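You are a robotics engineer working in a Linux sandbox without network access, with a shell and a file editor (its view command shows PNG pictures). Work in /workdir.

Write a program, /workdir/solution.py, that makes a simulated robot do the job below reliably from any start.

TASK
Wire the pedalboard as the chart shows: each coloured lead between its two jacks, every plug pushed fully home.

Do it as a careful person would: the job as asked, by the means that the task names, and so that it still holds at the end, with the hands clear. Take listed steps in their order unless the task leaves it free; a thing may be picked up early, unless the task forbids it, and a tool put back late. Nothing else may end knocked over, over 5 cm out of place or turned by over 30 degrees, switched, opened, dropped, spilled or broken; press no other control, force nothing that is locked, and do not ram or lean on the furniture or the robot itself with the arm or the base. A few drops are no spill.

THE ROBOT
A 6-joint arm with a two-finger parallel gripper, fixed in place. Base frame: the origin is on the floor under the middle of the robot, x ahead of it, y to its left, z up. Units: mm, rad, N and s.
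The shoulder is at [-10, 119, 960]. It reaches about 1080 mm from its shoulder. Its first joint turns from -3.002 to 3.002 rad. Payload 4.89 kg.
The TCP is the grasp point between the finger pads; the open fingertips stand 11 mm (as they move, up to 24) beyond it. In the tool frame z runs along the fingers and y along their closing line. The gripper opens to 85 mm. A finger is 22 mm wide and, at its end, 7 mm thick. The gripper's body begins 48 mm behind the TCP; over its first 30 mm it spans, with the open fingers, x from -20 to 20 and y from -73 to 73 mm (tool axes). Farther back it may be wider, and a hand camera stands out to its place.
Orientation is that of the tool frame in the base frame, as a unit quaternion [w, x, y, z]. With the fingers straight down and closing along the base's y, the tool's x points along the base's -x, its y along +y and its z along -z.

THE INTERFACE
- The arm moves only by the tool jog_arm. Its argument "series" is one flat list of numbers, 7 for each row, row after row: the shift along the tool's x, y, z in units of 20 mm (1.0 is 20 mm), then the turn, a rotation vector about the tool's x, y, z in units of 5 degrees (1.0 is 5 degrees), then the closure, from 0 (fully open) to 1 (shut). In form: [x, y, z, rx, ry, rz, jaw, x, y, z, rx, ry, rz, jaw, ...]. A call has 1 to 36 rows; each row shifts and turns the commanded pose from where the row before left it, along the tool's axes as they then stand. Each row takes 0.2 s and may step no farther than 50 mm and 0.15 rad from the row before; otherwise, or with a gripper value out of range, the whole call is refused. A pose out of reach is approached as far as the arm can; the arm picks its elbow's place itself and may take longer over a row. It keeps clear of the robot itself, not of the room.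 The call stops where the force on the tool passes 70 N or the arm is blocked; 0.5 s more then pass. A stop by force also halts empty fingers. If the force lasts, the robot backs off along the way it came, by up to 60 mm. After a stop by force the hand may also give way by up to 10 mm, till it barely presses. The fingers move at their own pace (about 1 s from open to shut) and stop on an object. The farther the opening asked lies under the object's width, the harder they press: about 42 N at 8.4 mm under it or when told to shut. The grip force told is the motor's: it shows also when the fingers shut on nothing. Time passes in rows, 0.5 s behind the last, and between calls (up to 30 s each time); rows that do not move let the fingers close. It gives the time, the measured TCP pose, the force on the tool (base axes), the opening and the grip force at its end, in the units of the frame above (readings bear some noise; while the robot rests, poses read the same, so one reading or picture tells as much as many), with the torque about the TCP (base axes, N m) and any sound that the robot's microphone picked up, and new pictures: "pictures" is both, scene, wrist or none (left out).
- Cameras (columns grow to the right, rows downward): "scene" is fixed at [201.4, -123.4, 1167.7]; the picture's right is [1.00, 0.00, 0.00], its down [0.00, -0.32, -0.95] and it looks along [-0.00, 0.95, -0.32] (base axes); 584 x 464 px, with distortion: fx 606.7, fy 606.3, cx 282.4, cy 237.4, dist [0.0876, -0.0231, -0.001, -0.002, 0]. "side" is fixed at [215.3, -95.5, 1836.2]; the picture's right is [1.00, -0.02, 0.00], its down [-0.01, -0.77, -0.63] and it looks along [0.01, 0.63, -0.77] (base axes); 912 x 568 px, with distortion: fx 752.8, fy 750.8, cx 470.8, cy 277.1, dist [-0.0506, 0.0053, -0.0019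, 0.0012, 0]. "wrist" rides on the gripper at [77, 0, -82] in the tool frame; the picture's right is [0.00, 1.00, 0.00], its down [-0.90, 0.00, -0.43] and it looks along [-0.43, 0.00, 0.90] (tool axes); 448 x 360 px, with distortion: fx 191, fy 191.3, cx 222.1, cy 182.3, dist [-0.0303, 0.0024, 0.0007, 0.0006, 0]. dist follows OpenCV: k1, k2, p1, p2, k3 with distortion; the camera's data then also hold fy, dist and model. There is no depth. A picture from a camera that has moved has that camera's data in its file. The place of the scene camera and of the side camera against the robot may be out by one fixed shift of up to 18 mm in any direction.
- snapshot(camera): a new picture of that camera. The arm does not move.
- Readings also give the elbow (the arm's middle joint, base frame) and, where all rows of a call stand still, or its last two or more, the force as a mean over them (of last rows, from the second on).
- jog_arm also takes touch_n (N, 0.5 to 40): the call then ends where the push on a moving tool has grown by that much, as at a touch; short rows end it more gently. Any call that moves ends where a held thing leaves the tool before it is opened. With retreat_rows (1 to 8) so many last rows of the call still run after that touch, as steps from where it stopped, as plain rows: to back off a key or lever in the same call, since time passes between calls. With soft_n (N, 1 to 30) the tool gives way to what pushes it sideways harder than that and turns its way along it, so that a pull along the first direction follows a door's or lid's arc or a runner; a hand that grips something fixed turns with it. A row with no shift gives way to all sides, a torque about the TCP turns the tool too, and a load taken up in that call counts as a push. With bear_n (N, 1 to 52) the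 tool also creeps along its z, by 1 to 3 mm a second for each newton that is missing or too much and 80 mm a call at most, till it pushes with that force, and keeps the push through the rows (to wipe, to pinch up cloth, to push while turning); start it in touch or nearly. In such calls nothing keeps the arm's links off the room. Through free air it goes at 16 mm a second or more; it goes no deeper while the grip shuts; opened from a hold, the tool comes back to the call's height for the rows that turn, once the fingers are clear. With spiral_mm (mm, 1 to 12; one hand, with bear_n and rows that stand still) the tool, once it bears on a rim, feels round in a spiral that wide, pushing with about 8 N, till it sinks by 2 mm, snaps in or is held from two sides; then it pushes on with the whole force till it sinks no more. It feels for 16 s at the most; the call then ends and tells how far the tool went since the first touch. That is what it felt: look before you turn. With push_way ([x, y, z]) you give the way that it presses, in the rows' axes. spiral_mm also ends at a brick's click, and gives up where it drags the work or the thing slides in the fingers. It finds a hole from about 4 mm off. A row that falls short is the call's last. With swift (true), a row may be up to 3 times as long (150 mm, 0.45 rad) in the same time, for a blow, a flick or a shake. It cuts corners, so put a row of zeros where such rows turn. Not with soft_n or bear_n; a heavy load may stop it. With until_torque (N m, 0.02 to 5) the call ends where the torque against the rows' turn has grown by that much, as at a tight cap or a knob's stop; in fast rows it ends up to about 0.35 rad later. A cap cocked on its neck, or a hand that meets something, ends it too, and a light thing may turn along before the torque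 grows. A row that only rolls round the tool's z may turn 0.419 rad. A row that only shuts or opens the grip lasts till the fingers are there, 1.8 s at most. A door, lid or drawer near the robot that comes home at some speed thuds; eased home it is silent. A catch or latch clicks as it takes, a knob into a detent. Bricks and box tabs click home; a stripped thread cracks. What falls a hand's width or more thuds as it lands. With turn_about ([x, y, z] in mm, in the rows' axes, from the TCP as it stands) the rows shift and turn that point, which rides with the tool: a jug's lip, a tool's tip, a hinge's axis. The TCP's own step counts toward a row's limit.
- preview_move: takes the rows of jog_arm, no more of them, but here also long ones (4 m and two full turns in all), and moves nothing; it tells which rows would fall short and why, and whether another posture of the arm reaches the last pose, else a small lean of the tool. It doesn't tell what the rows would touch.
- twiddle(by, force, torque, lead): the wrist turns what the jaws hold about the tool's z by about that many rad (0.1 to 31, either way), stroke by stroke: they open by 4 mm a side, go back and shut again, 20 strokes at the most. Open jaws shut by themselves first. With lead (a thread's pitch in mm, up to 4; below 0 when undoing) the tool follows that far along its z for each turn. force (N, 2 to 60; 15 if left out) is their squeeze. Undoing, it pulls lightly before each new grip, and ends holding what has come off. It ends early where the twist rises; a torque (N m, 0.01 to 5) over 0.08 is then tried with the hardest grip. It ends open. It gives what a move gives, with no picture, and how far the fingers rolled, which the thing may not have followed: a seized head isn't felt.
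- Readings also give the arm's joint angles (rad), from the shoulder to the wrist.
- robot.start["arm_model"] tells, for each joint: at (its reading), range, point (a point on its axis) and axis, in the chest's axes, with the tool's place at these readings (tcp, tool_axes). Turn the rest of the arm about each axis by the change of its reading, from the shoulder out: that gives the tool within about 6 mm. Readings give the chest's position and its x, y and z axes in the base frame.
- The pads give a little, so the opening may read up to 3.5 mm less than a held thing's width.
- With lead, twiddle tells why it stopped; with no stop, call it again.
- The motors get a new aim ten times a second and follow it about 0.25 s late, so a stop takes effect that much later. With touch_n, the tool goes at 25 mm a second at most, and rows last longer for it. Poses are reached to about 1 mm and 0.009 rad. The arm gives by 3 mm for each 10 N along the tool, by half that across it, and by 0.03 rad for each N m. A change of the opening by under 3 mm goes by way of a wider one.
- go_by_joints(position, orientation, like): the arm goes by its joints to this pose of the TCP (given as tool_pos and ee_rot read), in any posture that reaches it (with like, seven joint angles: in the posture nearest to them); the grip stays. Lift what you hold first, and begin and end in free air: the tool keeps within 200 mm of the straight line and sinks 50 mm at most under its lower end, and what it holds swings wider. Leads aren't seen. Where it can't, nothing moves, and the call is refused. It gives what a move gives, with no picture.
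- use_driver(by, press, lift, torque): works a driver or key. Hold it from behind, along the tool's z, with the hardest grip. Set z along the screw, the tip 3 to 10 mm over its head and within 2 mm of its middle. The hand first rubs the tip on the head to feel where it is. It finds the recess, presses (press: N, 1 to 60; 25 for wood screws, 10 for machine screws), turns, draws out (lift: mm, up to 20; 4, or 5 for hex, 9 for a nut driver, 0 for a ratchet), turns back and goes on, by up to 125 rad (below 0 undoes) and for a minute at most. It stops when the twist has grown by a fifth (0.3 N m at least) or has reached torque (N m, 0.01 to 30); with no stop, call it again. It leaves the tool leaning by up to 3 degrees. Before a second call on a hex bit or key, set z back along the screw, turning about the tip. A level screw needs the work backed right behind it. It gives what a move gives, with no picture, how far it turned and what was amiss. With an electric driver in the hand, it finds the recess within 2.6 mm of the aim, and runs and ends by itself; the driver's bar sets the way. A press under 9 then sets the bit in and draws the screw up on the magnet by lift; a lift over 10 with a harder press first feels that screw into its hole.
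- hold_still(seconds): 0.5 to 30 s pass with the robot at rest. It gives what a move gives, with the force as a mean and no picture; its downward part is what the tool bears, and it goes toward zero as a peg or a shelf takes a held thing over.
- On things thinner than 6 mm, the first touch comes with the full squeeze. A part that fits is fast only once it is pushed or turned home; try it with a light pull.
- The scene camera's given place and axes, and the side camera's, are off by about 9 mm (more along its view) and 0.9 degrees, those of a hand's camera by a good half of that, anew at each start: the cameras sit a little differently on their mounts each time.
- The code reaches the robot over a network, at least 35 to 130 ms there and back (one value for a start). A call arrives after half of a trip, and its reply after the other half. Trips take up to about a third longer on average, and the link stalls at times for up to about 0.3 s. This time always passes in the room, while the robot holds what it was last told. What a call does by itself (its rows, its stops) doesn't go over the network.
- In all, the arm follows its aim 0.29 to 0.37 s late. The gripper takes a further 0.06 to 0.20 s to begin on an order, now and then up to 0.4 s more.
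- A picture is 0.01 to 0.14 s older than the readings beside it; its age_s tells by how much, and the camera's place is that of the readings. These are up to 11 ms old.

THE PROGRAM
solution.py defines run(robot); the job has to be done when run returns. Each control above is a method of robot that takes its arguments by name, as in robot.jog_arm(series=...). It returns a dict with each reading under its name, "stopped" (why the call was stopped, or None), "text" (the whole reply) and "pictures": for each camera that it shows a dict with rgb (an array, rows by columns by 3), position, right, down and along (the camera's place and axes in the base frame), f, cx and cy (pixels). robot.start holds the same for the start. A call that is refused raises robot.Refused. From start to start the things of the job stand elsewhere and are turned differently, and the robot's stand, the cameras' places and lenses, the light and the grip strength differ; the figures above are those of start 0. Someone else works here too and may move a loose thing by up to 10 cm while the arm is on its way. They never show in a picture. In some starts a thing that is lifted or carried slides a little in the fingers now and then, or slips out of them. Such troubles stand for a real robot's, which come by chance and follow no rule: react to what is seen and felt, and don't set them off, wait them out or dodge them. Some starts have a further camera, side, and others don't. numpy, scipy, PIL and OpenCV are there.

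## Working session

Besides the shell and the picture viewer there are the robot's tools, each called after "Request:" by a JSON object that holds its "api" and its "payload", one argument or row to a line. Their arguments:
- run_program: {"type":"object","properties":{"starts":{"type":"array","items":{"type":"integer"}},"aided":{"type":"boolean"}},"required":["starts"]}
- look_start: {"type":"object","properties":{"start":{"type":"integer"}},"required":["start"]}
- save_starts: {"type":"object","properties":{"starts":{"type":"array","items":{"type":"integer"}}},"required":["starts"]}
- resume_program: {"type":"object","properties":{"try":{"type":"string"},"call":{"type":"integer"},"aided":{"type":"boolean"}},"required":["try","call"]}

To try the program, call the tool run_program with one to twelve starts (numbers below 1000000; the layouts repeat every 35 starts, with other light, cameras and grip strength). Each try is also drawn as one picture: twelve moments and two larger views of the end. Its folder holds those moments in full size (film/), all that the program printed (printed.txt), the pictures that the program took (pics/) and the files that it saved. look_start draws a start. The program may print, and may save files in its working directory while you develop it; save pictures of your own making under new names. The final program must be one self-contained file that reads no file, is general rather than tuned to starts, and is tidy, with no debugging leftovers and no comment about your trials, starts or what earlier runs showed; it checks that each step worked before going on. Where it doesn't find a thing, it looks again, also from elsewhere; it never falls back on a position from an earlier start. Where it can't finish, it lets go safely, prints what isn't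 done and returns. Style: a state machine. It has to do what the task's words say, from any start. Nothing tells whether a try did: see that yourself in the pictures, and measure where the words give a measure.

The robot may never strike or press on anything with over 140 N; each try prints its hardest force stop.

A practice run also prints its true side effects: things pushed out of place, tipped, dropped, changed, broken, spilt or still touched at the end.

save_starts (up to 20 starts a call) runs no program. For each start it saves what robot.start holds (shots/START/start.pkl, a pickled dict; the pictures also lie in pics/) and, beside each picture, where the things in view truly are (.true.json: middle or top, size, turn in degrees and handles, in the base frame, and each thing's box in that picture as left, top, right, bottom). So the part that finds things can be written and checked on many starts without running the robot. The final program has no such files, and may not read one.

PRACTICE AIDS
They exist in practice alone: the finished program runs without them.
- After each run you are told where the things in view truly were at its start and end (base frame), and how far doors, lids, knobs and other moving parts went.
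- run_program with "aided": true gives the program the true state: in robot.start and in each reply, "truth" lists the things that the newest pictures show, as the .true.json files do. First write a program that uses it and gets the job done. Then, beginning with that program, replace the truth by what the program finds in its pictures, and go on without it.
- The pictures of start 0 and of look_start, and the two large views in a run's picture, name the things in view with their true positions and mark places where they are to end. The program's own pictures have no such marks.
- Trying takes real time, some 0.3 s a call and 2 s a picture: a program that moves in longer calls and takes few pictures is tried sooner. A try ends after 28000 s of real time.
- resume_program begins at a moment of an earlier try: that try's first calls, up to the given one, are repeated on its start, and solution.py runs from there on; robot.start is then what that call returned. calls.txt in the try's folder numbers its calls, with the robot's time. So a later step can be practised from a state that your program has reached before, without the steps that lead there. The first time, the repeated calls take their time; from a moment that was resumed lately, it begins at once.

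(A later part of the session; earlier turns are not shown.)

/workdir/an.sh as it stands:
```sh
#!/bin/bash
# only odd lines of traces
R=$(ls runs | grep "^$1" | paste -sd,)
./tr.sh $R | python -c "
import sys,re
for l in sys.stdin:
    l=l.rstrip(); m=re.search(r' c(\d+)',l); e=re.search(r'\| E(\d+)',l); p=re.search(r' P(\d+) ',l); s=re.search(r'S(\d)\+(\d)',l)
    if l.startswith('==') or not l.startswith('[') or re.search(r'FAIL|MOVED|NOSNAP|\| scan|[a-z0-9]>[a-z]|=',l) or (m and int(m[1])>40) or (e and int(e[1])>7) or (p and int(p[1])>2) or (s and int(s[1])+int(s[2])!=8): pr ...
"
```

Request:
{"api": "run_program", "payload": {
  "starts": [103,74,100,102,143,126,111,113]
}}

```text
start 103: the program ran to its end; ended at 717 s after 468 calls; force stops 0; side effects: none; picture: runs/022_start103/film.png
truly, at the start (base frame, mm): red patch lead middle [391.0, 476.0, 743.0]; red plug middle [356.0, 573.0, 747.0], turned 3.0 degrees; red plug middle [416.0, 576.0, 747.0], turned 3.0 degrees; blue patch lead middle [758.0, 482.0, 743.0]; blue plug middle [769.0, 585.0, 747.0], turned -23.0 degrees; blue plug middle [824.0, 562.0, 747.0], turned -23.0 degrees; yellow power lead middle [537.0, 451.0, 743.0]; yellow plug middle [517.0, 542.0, 745.0], turned -6.0 degrees; yellow plug middle [576.0, 536.0, 745.0], turned -6.0 degrees; white power lead middle [684.0, 527.0, 743.0]; white plug middle [660.0, 617.0, 745.0], turned -4.0 degrees; white plug middle [720.0, 613.0, 745.0], turned -4.0 degrees; brown mailer right front ear middle [108.0, 467.0, 741.0], turned to -0.0 degrees (shut 90.0, open 0.0); brown mailer right inner wall middle [196.0, 551.0, 741.0], turned to -0.0 degrees (shut 90.0, open 0.0); brown mailer right wall top middle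 [160.0, 551.0, 741.0], turned to -0.0 degrees (shut 90.0, open 0.0); brown mailer right outer wall middle [123.0, 551.0, 741.0], turned to -0.0 degrees (shut 90.0, open 0.0)
truly, at the end (base frame, mm): red patch lead middle [535.0, 564.0, 771.0]; red plug middle [451.0, 653.0, 782.0], turned 0.0 degrees; red plug middle [621.0, 653.0, 782.0], turned 0.0 degrees; blue patch lead middle [727.0, 556.0, 767.0]; blue plug middle [693.0, 653.0, 782.0], turned 0.0 degrees; blue plug middle [762.0, 653.0, 782.0], turned 0.0 degrees; yellow power lead middle [459.0, 557.0, 768.0]; yellow plug middle [415.0, 643.0, 782.0], turned 0.0 degrees; yellow plug middle [504.0, 643.0, 782.0], turned 0.0 degrees; white power lead middle [612.0, 557.0, 766.0]; white plug middle [568.0, 643.0, 782.0], turned 0.0 degrees; white plug middle [657.0, 643.0, 782.0], turned 0.0 degrees; tuner box middle [250.0, 666.0, 748.0], turned 5.0 degrees; brown mailer right inner wall middle [196.0, 551.0, 741.0], turned to -0.0 degrees (shut 90.0, open 0.0); brown mailer right wall top middle [160.0, 551.0, 741.0], turned to -0.0 degrees (shut 90.0, open 0.0)
truly, parts that move: brown mailer right front ear turns from 90 (shut) to 0 (open) degrees: -0 at the start, -0 to -0 on the way, -0 at the end; brown mailer right inner wall turns from 90 (shut) to 0 (open) degrees: -0 at the start, -0 to -0 on the way, -0 at the end; brown mailer right wall top turns from 90 (shut) to 0 (open) degrees: -0 at the start, -0 to -0 on the way, -0 at the end; brown mailer right outer wall turns from 90 (shut) to 0 (open) degrees: -0 at the start, -0 to -0 on the way, -0 at the end
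All leads are wired and pushed home.
moves 11 snaps 8

start 74: the program ran to its end; ended at 682 s after 480 calls; force stops 0; side effects: none; picture: runs/022_start74/film.png
truly, at the start (base frame, mm): red patch lead middle [98.0, 555.0, 743.0]; red plug middle [-3.0, 578.0, 747.0], turned 60.0 degrees; red plug middle [27.0, 630.0, 747.0], turned 60.0 degrees; blue patch lead middle [327.0, 834.0, 743.0]; blue plug middle [235.0, 880.0, 747.0], turned 46.0 degrees; blue plug middle [276.0, 924.0, 747.0], turned 46.0 degrees; yellow power lead middle [172.0, 642.0, 743.0]; yellow plug middle [90.0, 686.0, 745.0], turned 43.0 degrees; yellow plug middle [134.0, 727.0, 745.0], turned 43.0 degrees; white power lead middle [256.0, 770.0, 743.0]; white plug middle [173.0, 812.0, 745.0], turned 44.0 degrees; white plug middle [216.0, 854.0, 745.0], turned 45.0 degrees
truly, at the end (base frame, mm): red patch lead middle [121.0, 707.0, 771.0]; red plug middle [-1.0, 710.0, 782.0], turned 45.0 degrees; red plug middle [119.0, 830.0, 782.0], turned 46.0 degrees; blue patch lead middle [263.0, 837.0, 767.0]; blue plug middle [170.0, 881.0, 782.0], turned 45.0 degrees; blue plug middle [218.0, 930.0, 782.0], turned 45.0 degrees; yellow power lead middle [72.0, 647.0, 769.0]; yellow plug middle [-20.0, 677.0, 782.0], turned 45.0 degrees; yellow plug middle [43.0, 740.0, 782.0], turned 45.0 degrees; white power lead middle [179.0, 756.0, 763.0]; white plug middle [89.0, 785.0, 782.0], turned 45.0 degrees; white plug middle [152.0, 848.0, 781.0], turned 46.0 degrees; tuner box middle [-153.0, 577.0, 748.0], turned 50.0 degrees; brown mailer right inner wall middle [-109.0, 458.0, 741.0], turned to -0.0 degrees (shut 90.0, open 0.0)
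truly, parts that move: brown mailer right inner wall turns from 90 (shut) to 0 (open) degrees: -0 at the start, -0 to -0 on the way, -0 at the end; brown mailer right wall top turns from 90 (shut) to 0 (open) degrees: -0 at the start, -0 to -0 on the way, -0 at the end; brown mailer right outer wall turns from 90 (shut) to 0 (open) degrees: -0 at the start, -0 to -0 on the way, -0 at the end
All leads are wired and pushed home.
moves 11 snaps 8

start 100: the program ran to its end; ended at 676 s after 483 calls; force stops 0; side effects: none; picture: runs/022_start100/film.png
truly, at the start (base frame, mm): red patch lead middle [114.0, 526.0, 743.0]; red plug middle [73.0, 621.0, 747.0], turned 6.0 degrees; red plug middle [133.0, 628.0, 747.0], turned 7.0 degrees; blue patch lead middle [472.0, 763.0, 743.0]; blue plug middle [370.0, 779.0, 747.0], turned 64.0 degrees; blue plug middle [397.0, 833.0, 747.0], turned 64.0 degrees; yellow power lead middle [276.0, 660.0, 743.0]; yellow plug middle [186.0, 684.0, 745.0], turned 56.0 degrees; yellow plug middle [220.0, 734.0, 745.0], turned 56.0 degrees; white power lead middle [319.0, 747.0, 743.0]; white plug middle [241.0, 798.0, 745.0], turned 38.0 degrees; white plug middle [288.0, 835.0, 745.0], turned 38.0 degrees; brown mailer right back ear middle [-161.0, 454.0, 741.0], turned to 0.0 degrees (shut 90.0, open 0.0); brown mailer right outer wall middle [-91.0, 406.0, 741.0], turned to -0.0 degrees (shut 90.0, open 0.0); brown mailer right wall top middle [-64.0, 432.0, 741.0], turned to -0.0 degrees (shut 90.0, open 0.0); brown mailer back wall middle [-238.0, 379.0, 741.0], turned to -0.0 degrees (shut 90.0, open 0.0)
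truly, at the end (base frame, mm): red patch lead middle [192.0, 707.0, 772.0]; red plug middle [69.0, 710.0, 782.0], turned 45.0 degrees; red plug middle [190.0, 830.0, 782.0], turned 45.0 degrees; blue patch lead middle [334.0, 837.0, 768.0]; blue plug middle [240.0, 881.0, 782.0], turned 45.0 degrees; blue plug middle [289.0, 930.0, 782.0], turned 45.0 degrees; yellow power lead middle [143.0, 648.0, 767.0]; yellow plug middle [51.0, 677.0, 782.0], turned 46.0 degrees; yellow plug middle [114.0, 740.0, 782.0], turned 45.0 degrees; white power lead middle [251.0, 756.0, 766.0]; white plug middle [159.0, 785.0, 782.0], turned 45.0 degrees; white plug middle [222.0, 848.0, 782.0], turned 45.0 degrees; tuner box middle [-82.0, 577.0, 748.0], turned 50.0 degrees; brown mailer right inner wall middle [-39.0, 458.0, 741.0], turned to -0.0 degrees (shut 90.0, open 0.0); wiring chart middle [-18.0, 977.0, 873.0], turned 44.0 degrees
truly, parts that move: brown mailer right back ear turns from 90 (shut) to 0 (open) degrees: 0 at the start, 0 to 0 on the way, 0 at the end; brown mailer right outer wall turns from 90 (shut) to 0 (open) degrees: -0 at the start, -0 to -0 on the way, -0 at the end; brown mailer right wall top turns from 90 (shut) to 0 (open) degrees: -0 at the start, -0 to -0 on the way, -0 at the end; brown mailer back wall turns from 90 (shut) to 0 (open) degrees: -0 at the start, -0 to -0 on the way, -0 at the end; brown mailer right inner wall turns from 90 (shut) to 0 (open) degrees: -0 at the start, -0 to -0 on the way, -0 at the end
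All leads are wired and pushed home.
moves 11 snaps 8

start 102: the program ran to its end; ended at 756 s after 511 calls; force stops 0; side effects: none; picture: runs/022_start102/film.png
truly, at the start (base frame, mm): red patch lead middle [100.0, 567.0, 743.0]; red plug middle [9.0, 618.0, 747.0], turned 44.0 degrees; red plug middle [53.0, 659.0, 747.0], turned 44.0 degrees; blue patch lead middle [390.0, 778.0, 743.0]; blue plug middle [328.0, 861.0, 747.0], turned 20.0 degrees; blue plug middle [384.0, 881.0, 747.0], turned 20.0 degrees; yellow power lead middle [230.0, 648.0, 743.0]; yellow plug middle [146.0, 689.0, 745.0], turned 46.0 degrees; yellow plug middle [188.0, 731.0, 745.0], turned 46.0 degrees; white power lead middle [305.0, 812.0, 743.0]; white plug middle [224.0, 841.0, 745.0], turned 61.0 degrees; white plug middle [253.0, 894.0, 745.0], turned 61.0 degrees
truly, at the end (base frame, mm): red patch lead middle [156.0, 742.0, 771.0]; red plug middle [34.0, 745.0, 782.0], turned 45.0 degrees; red plug middle [154.0, 865.0, 782.0], turned 45.0 degrees; blue patch lead middle [298.0, 872.0, 767.0]; blue plug middle [205.0, 916.0, 782.0], turned 45.0 degrees; blue plug middle [254.0, 965.0, 782.0], turned 45.0 degrees; yellow power lead middle [107.0, 684.0, 765.0]; yellow plug middle [16.0, 713.0, 782.0], turned 45.0 degrees; yellow plug middle [79.0, 775.0, 782.0], turned 45.0 degrees; white power lead middle [206.0, 784.0, 767.0]; white plug middle [124.0, 821.0, 782.0], turned 45.0 degrees; white plug middle [187.0, 884.0, 782.0], turned 46.0 degrees; tuner box middle [-117.0, 612.0, 748.0], turned 50.0 degrees; brown mailer right inner wall middle [-74.0, 493.0, 741.0], turned to -0.0 degrees (shut 90.0, open 0.0); wiring chart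 middle [-139.0, 927.0, 873.0], turned 46.0 degrees; brown mailer right wall top middle [-100.0, 467.0, 741.0], turned to -0.0 degrees (shut 90.0, open 0.0)
truly, parts that move: brown mailer right inner wall turns from 90 (shut) to 0 (open) degrees: -0 at the start, -0 to -0 on the way, -0 at the end; brown mailer right wall top turns from 90 (shut) to 0 (open) degrees: -0 at the start, -0 to -0 on the way, -0 at the end; brown mailer right outer wall turns from 90 (shut) to 0 (open) degrees: -0 at the start, -0 to -0 on the way, -0 at the end
All leads are wired and pushed home.
moves 12 snaps 8

start 143: the program ran to its end; ended at 815 s after 556 calls; force stops 0; side effects: none; picture: runs/022_start143/film.png
truly, at the start (base frame, mm): red patch lead middle [386.0, 421.0, 743.0]; red plug middle [386.0, 525.0, 747.0], turned -18.0 degrees; red plug middle [444.0, 507.0, 747.0], turned -18.0 degrees; blue patch lead middle [865.0, 405.0, 743.0]; blue plug middle [813.0, 495.0, 747.0], turned 13.0 degrees; blue plug middle [871.0, 509.0, 747.0], turned 13.0 degrees; yellow power lead middle [603.0, 476.0, 746.0]; yellow plug middle [573.0, 563.0, 745.0], turned -1.0 degrees; yellow plug middle [633.0, 562.0, 745.0], turned -1.0 degrees; white power lead middle [592.0, 402.0, 743.0]; white plug middle [573.0, 493.0, 745.0], turned -7.0 degrees; white plug middle [632.0, 487.0, 745.0], turned -7.0 degrees; brown mailer right inner wall middle [246.0, 501.0, 741.0], turned to -0.0 degrees (shut 90.0, open 0.0); tuner box middle [300.0, 616.0, 748.0], turned 5.0 degrees
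truly, at the end (base frame, mm): red patch lead middle [585.0, 514.0, 772.0]; red plug middle [501.0, 603.0, 782.0], turned 0.0 degrees; red plug middle [671.0, 603.0, 782.0], turned 0.0 degrees; blue patch lead middle [777.0, 505.0, 768.0]; blue plug middle [743.0, 603.0, 782.0], turned 0.0 degrees; blue plug middle [812.0, 603.0, 782.0], turned 0.0 degrees; yellow power lead middle [511.0, 508.0, 770.0]; yellow plug middle [465.0, 593.0, 782.0], turned 0.0 degrees; yellow plug middle [554.0, 592.0, 782.0], turned 0.0 degrees; white power lead middle [663.0, 507.0, 767.0]; white plug middle [618.0, 592.0, 782.0], turned 0.0 degrees; white plug middle [707.0, 592.0, 782.0], turned 0.0 degrees; tuner box middle [300.0, 616.0, 748.0], turned 5.0 degrees; brown mailer right inner wall middle [246.0, 501.0, 741.0], turned to -0.0 degrees (shut 90.0, open 0.0)
truly, parts that move: brown mailer right inner wall turns from 90 (shut) to 0 (open) degrees: -0 at the start, -0 to -0 on the way, -0 at the end; brown mailer right wall top turns from 90 (shut) to 0 (open) degrees: -0 at the start, -0 to -0 on the way, -0 at the end; brown mailer right outer wall turns from 90 (shut) to 0 (open) degrees: -0 at the start, -0 to -0 on the way, -0 at the end; brown mailer right lid wing turns from 90 (shut) to 0 (open) degrees: 0 at the start, 0 to 0 on the way, 0 at the end
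All leads are wired and pushed home.
moves 13 snaps 8

start 126: the program ran to its end; ended at 695 s after 471 calls; force stops 0; side effects: none; picture: runs/022_start126/film.png
truly, at the start (base frame, mm): red patch lead middle [312.0, 437.0, 743.0]; red plug middle [329.0, 539.0, 747.0], turned -26.0 degrees; red plug middle [383.0, 513.0, 747.0], turned -26.0 degrees; blue patch lead middle [823.0, 429.0, 743.0]; blue plug middle [783.0, 524.0, 747.0], turned 6.0 degrees; blue plug middle [843.0, 530.0, 747.0], turned 6.0 degrees; yellow power lead middle [575.0, 495.0, 743.0]; yellow plug middle [588.0, 559.0, 745.0], turned 1.0 degrees; yellow plug middle [648.0, 560.0, 745.0], turned 1.0 degrees; white power lead middle [604.0, 376.0, 743.0]; white plug middle [584.0, 466.0, 746.0], turned -7.0 degrees; white plug middle [643.0, 461.0, 745.0], turned -6.0 degrees
truly, at the end (base frame, mm): red patch lead middle [535.0, 514.0, 774.0]; red plug middle [451.0, 603.0, 782.0], turned 0.0 degrees; red plug middle [621.0, 603.0, 782.0], turned 0.0 degrees; blue patch lead middle [728.0, 506.0, 768.0]; blue plug middle [693.0, 603.0, 782.0], turned 0.0 degrees; blue plug middle [762.0, 603.0, 782.0], turned 0.0 degrees; yellow power lead middle [426.0, 522.0, 769.0]; yellow plug middle [415.0, 593.0, 782.0], turned 0.0 degrees; yellow plug middle [504.0, 593.0, 782.0], turned 0.0 degrees; white power lead middle [611.0, 507.0, 766.0]; white plug middle [568.0, 593.0, 782.0], turned 0.0 degrees; white plug middle [657.0, 593.0, 782.0], turned 0.0 degrees; tuner box middle [250.0, 616.0, 748.0], turned 5.0 degrees; brown mailer right inner wall middle [196.0, 501.0, 741.0], turned to -0.0 degrees (shut 90.0, open 0.0); brown mailer right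 wall top middle [160.0, 501.0, 741.0], turned to -0.0 degrees (shut 90.0, open 0.0)
truly, parts that move: brown mailer right inner wall turns from 90 (shut) to 0 (open) degrees: -0 at the start, -0 to -0 on the way, -0 at the end; brown mailer right wall top turns from 90 (shut) to 0 (open) degrees: -0 at the start, -0 to -0 on the way, -0 at the end; brown mailer right outer wall turns from 90 (shut) to 0 (open) degrees: -0 at the start, -0 to -0 on the way, -0 at the end
All leads are wired and pushed home.
moves 11 snaps 8

start 111: the program ran to its end; ended at 735 s after 527 calls; force stops 0; side effects: none; picture: runs/022_start111/film.png
truly, at the start (base frame, mm): red patch lead middle [151.0, 554.0, 743.0]; red plug middle [73.0, 623.0, 747.0], turned 32.0 degrees; red plug middle [125.0, 654.0, 747.0], turned 32.0 degrees; blue patch lead middle [407.0, 681.0, 743.0]; blue plug middle [318.0, 734.0, 747.0], turned 42.0 degrees; blue plug middle [362.0, 775.0, 747.0], turned 42.0 degrees; yellow power lead middle [291.0, 651.0, 743.0]; yellow plug middle [199.0, 662.0, 745.0], turned 64.0 degrees; yellow plug middle [225.0, 716.0, 745.0], turned 64.0 degrees; white power lead middle [295.0, 730.0, 743.0]; white plug middle [216.0, 784.0, 745.0], turned 32.0 degrees; white plug middle [266.0, 816.0, 745.0], turned 32.0 degrees; tuner box middle [-82.0, 577.0, 748.0], turned 50.0 degrees; brown mailer right inner wall middle [-39.0, 458.0, 741.0], turned to -0.0 degrees (shut 90.0, open 0.0); brown mailer right wall top middle [-65.0, 432.0, 741.0], turned to -0.0 degrees (shut 90.0, open 0.0); brown mailer right back ear middle [-161.0, 454.0, 741.0], turned to 0.0 degrees (shut 90.0, open 0.0)
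truly, at the end (base frame, mm): red patch lead middle [191.0, 707.0, 771.0]; red plug middle [69.0, 710.0, 782.0], turned 45.0 degrees; red plug middle [189.0, 830.0, 782.0], turned 45.0 degrees; blue patch lead middle [335.0, 838.0, 768.0]; blue plug middle [240.0, 881.0, 782.0], turned 46.0 degrees; blue plug middle [289.0, 930.0, 782.0], turned 45.0 degrees; yellow power lead middle [142.0, 648.0, 764.0]; yellow plug middle [51.0, 677.0, 782.0], turned 45.0 degrees; yellow plug middle [114.0, 740.0, 782.0], turned 45.0 degrees; white power lead middle [255.0, 762.0, 764.0]; white plug middle [159.0, 786.0, 782.0], turned 46.0 degrees; white plug middle [222.0, 848.0, 782.0], turned 45.0 degrees; tuner box middle [-82.0, 577.0, 748.0], turned 50.0 degrees; brown mailer right inner wall middle [-39.0, 458.0, 741.0], turned to -0.0 degrees (shut 90.0, open 0.0)
truly, parts that move: brown mailer right inner wall turns from 90 (shut) to 0 (open) degrees: -0 at the start, -0 to -0 on the way, -0 at the end; brown mailer right wall top turns from 90 (shut) to 0 (open) degrees: -0 at the start, -0 to -0 on the way, -0 at the end; brown mailer right back ear turns from 90 (shut) to 0 (open) degrees: 0 at the start, 0 to 0 on the way, 0 at the end; brown mailer right outer wall turns from 90 (shut) to 0 (open) degrees: -0 at the start, -0 to -0 on the way, -0 at the end
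All leads are wired and pushed home.
moves 13 snaps 8

start 113: the program ran to its end; ended at 714 s after 462 calls; force stops 0; side effects: none; picture: runs/022_start113/film.png
truly, at the start (base frame, mm): red patch lead middle [444.0, 450.0, 743.0]; red plug middle [412.0, 548.0, 747.0], turned 1.0 degrees; red plug middle [472.0, 549.0, 747.0], turned 1.0 degrees; blue patch lead middle [832.0, 424.0, 743.0]; blue plug middle [783.0, 514.0, 747.0], turned 12.0 degrees; blue plug middle [841.0, 526.0, 747.0], turned 12.0 degrees; yellow power lead middle [550.0, 424.0, 743.0]; yellow plug middle [518.0, 512.0, 745.0], turned 1.0 degrees; yellow plug middle [578.0, 513.0, 745.0], turned 1.0 degrees; white power lead middle [676.0, 477.0, 743.0]; white plug middle [653.0, 568.0, 745.0], turned -4.0 degrees; white plug middle [713.0, 563.0, 745.0], turned -4.0 degrees
truly, at the end (base frame, mm): red patch lead middle [585.0, 514.0, 771.0]; red plug middle [501.0, 603.0, 782.0], turned 0.0 degrees; red plug middle [671.0, 603.0, 782.0], turned 0.0 degrees; blue patch lead middle [777.0, 506.0, 768.0]; blue plug middle [743.0, 603.0, 782.0], turned 0.0 degrees; blue plug middle [812.0, 603.0, 782.0], turned 0.0 degrees; yellow power lead middle [509.0, 507.0, 768.0]; yellow plug middle [465.0, 593.0, 782.0], turned 0.0 degrees; yellow plug middle [554.0, 593.0, 782.0], turned 0.0 degrees; white power lead middle [662.0, 507.0, 765.0]; white plug middle [618.0, 593.0, 782.0], turned 0.0 degrees; white plug middle [707.0, 593.0, 782.0], turned 0.0 degrees; tuner box middle [300.0, 616.0, 748.0], turned 5.0 degrees; brown mailer right inner wall middle [246.0, 501.0, 741.0], turned to -0.0 degrees (shut 90.0, open 0.0)
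truly, parts that move: brown mailer right inner wall turns from 90 (shut) to 0 (open) degrees: -0 at the start, -0 to -0 on the way, -0 at the end; brown mailer right wall top turns from 90 (shut) to 0 (open) degrees: -0 at the start, -0 to -0 on the way, -0 at the end; brown mailer right outer wall turns from 90 (shut) to 0 (open) degrees: -0 at the start, -0 to -0 on the way, -0 at the end
All leads are wired and pushed home.
moves 11 snaps 8
```

```bash
cd /workdir && ./an.sh 022; ls runs/022_start143 runs/022_start143/film
```

```text
== 022_start100
[152] S7+1 y(34,-85,6,h-55,p0)  | y(34,-85,6,h-55,p0) -> POWER 1 t20 o22 c0 | G10.8 [0.8 0 -0.5] | E11 P2 10.5 snap
[237] S5+3 w(159,-66,6,h-38,p0)  | w(159,-66,6,h-38,p0) -> ECHO 9V t20 o22 c0 | G10.9 [-0.4 0 0.5] | E10 P2 10 snap
== 022_start102
[305] S4+4   | b(255,-139,19,h1,p10) -> ECHO OUT t14 o25 c87 | G14.0 [0.2 0 1.1] | E13 P3 30.8 snap
== 022_start103
== 022_start111
[341] S3+5   | b(100,-121,7,h25,p0) -> ECHO OUT t26 o20 c69 slide [-14 -6] | G20.3 FAIL
== 022_start113
== 022_start126
[349] S2+6   | r(-181,-100,7,h-1,p0) -> [0 -135 -35] t-30 o20 c132 slide [-15 0] | G13.8 [0.4 0 0.1]
== 022_start143
[150] S6+1 y(37,-42,7,h-41,p-6)  | y(37,-42,7,h-41,p-6) -> POWER 1 t26 o22 c17 slide [11 -10] | G10.7 [-0.5 0 -0.1] | E6 P2 10.6 snap
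[194] S6+2 w(-1,-109,6,h17,p0)  | w(-1,-109,6,h17,p0) -> ECHO 9V t20 o17 c34 | G16.8 FAIL
[222] S6+2   | w(-0,-109,6,h17,p0) -> ECHO 9V t26 o22 c103 | G22.2 FAIL
== 022_start74
[150] S7+1 y(20,-81,6,h-49,p0)  | y(20,-81,6,h-49,p0) -> POWER 1 t20 o22 c0 | G10.9 [-1.4 0 -0.2] | E11 P2 14 snap
[236] S5+3 w(169,-53,6,h-37,p0)  | w(169,-53,6,h-37,p0) -> ECHO 9V t20 o22 c0 | G10.8 [1.2 0 -0.7] | E9 P2 10.4 snap
[479] S0+8  E9=0.6 | park
runs/022_start143:
calls.txt
film
film.png
log.pkl
pics
printed.txt
solution.py
trace.txt

runs/022_start143/film:
00_0s.png
01_33s.png
02_61s.png
03_102s.png
04_152s.png
05_194s.png
06_272s.png
07_339s.png
08_472s.png
09_655s.png
10_730s.png
11_815s.png
```

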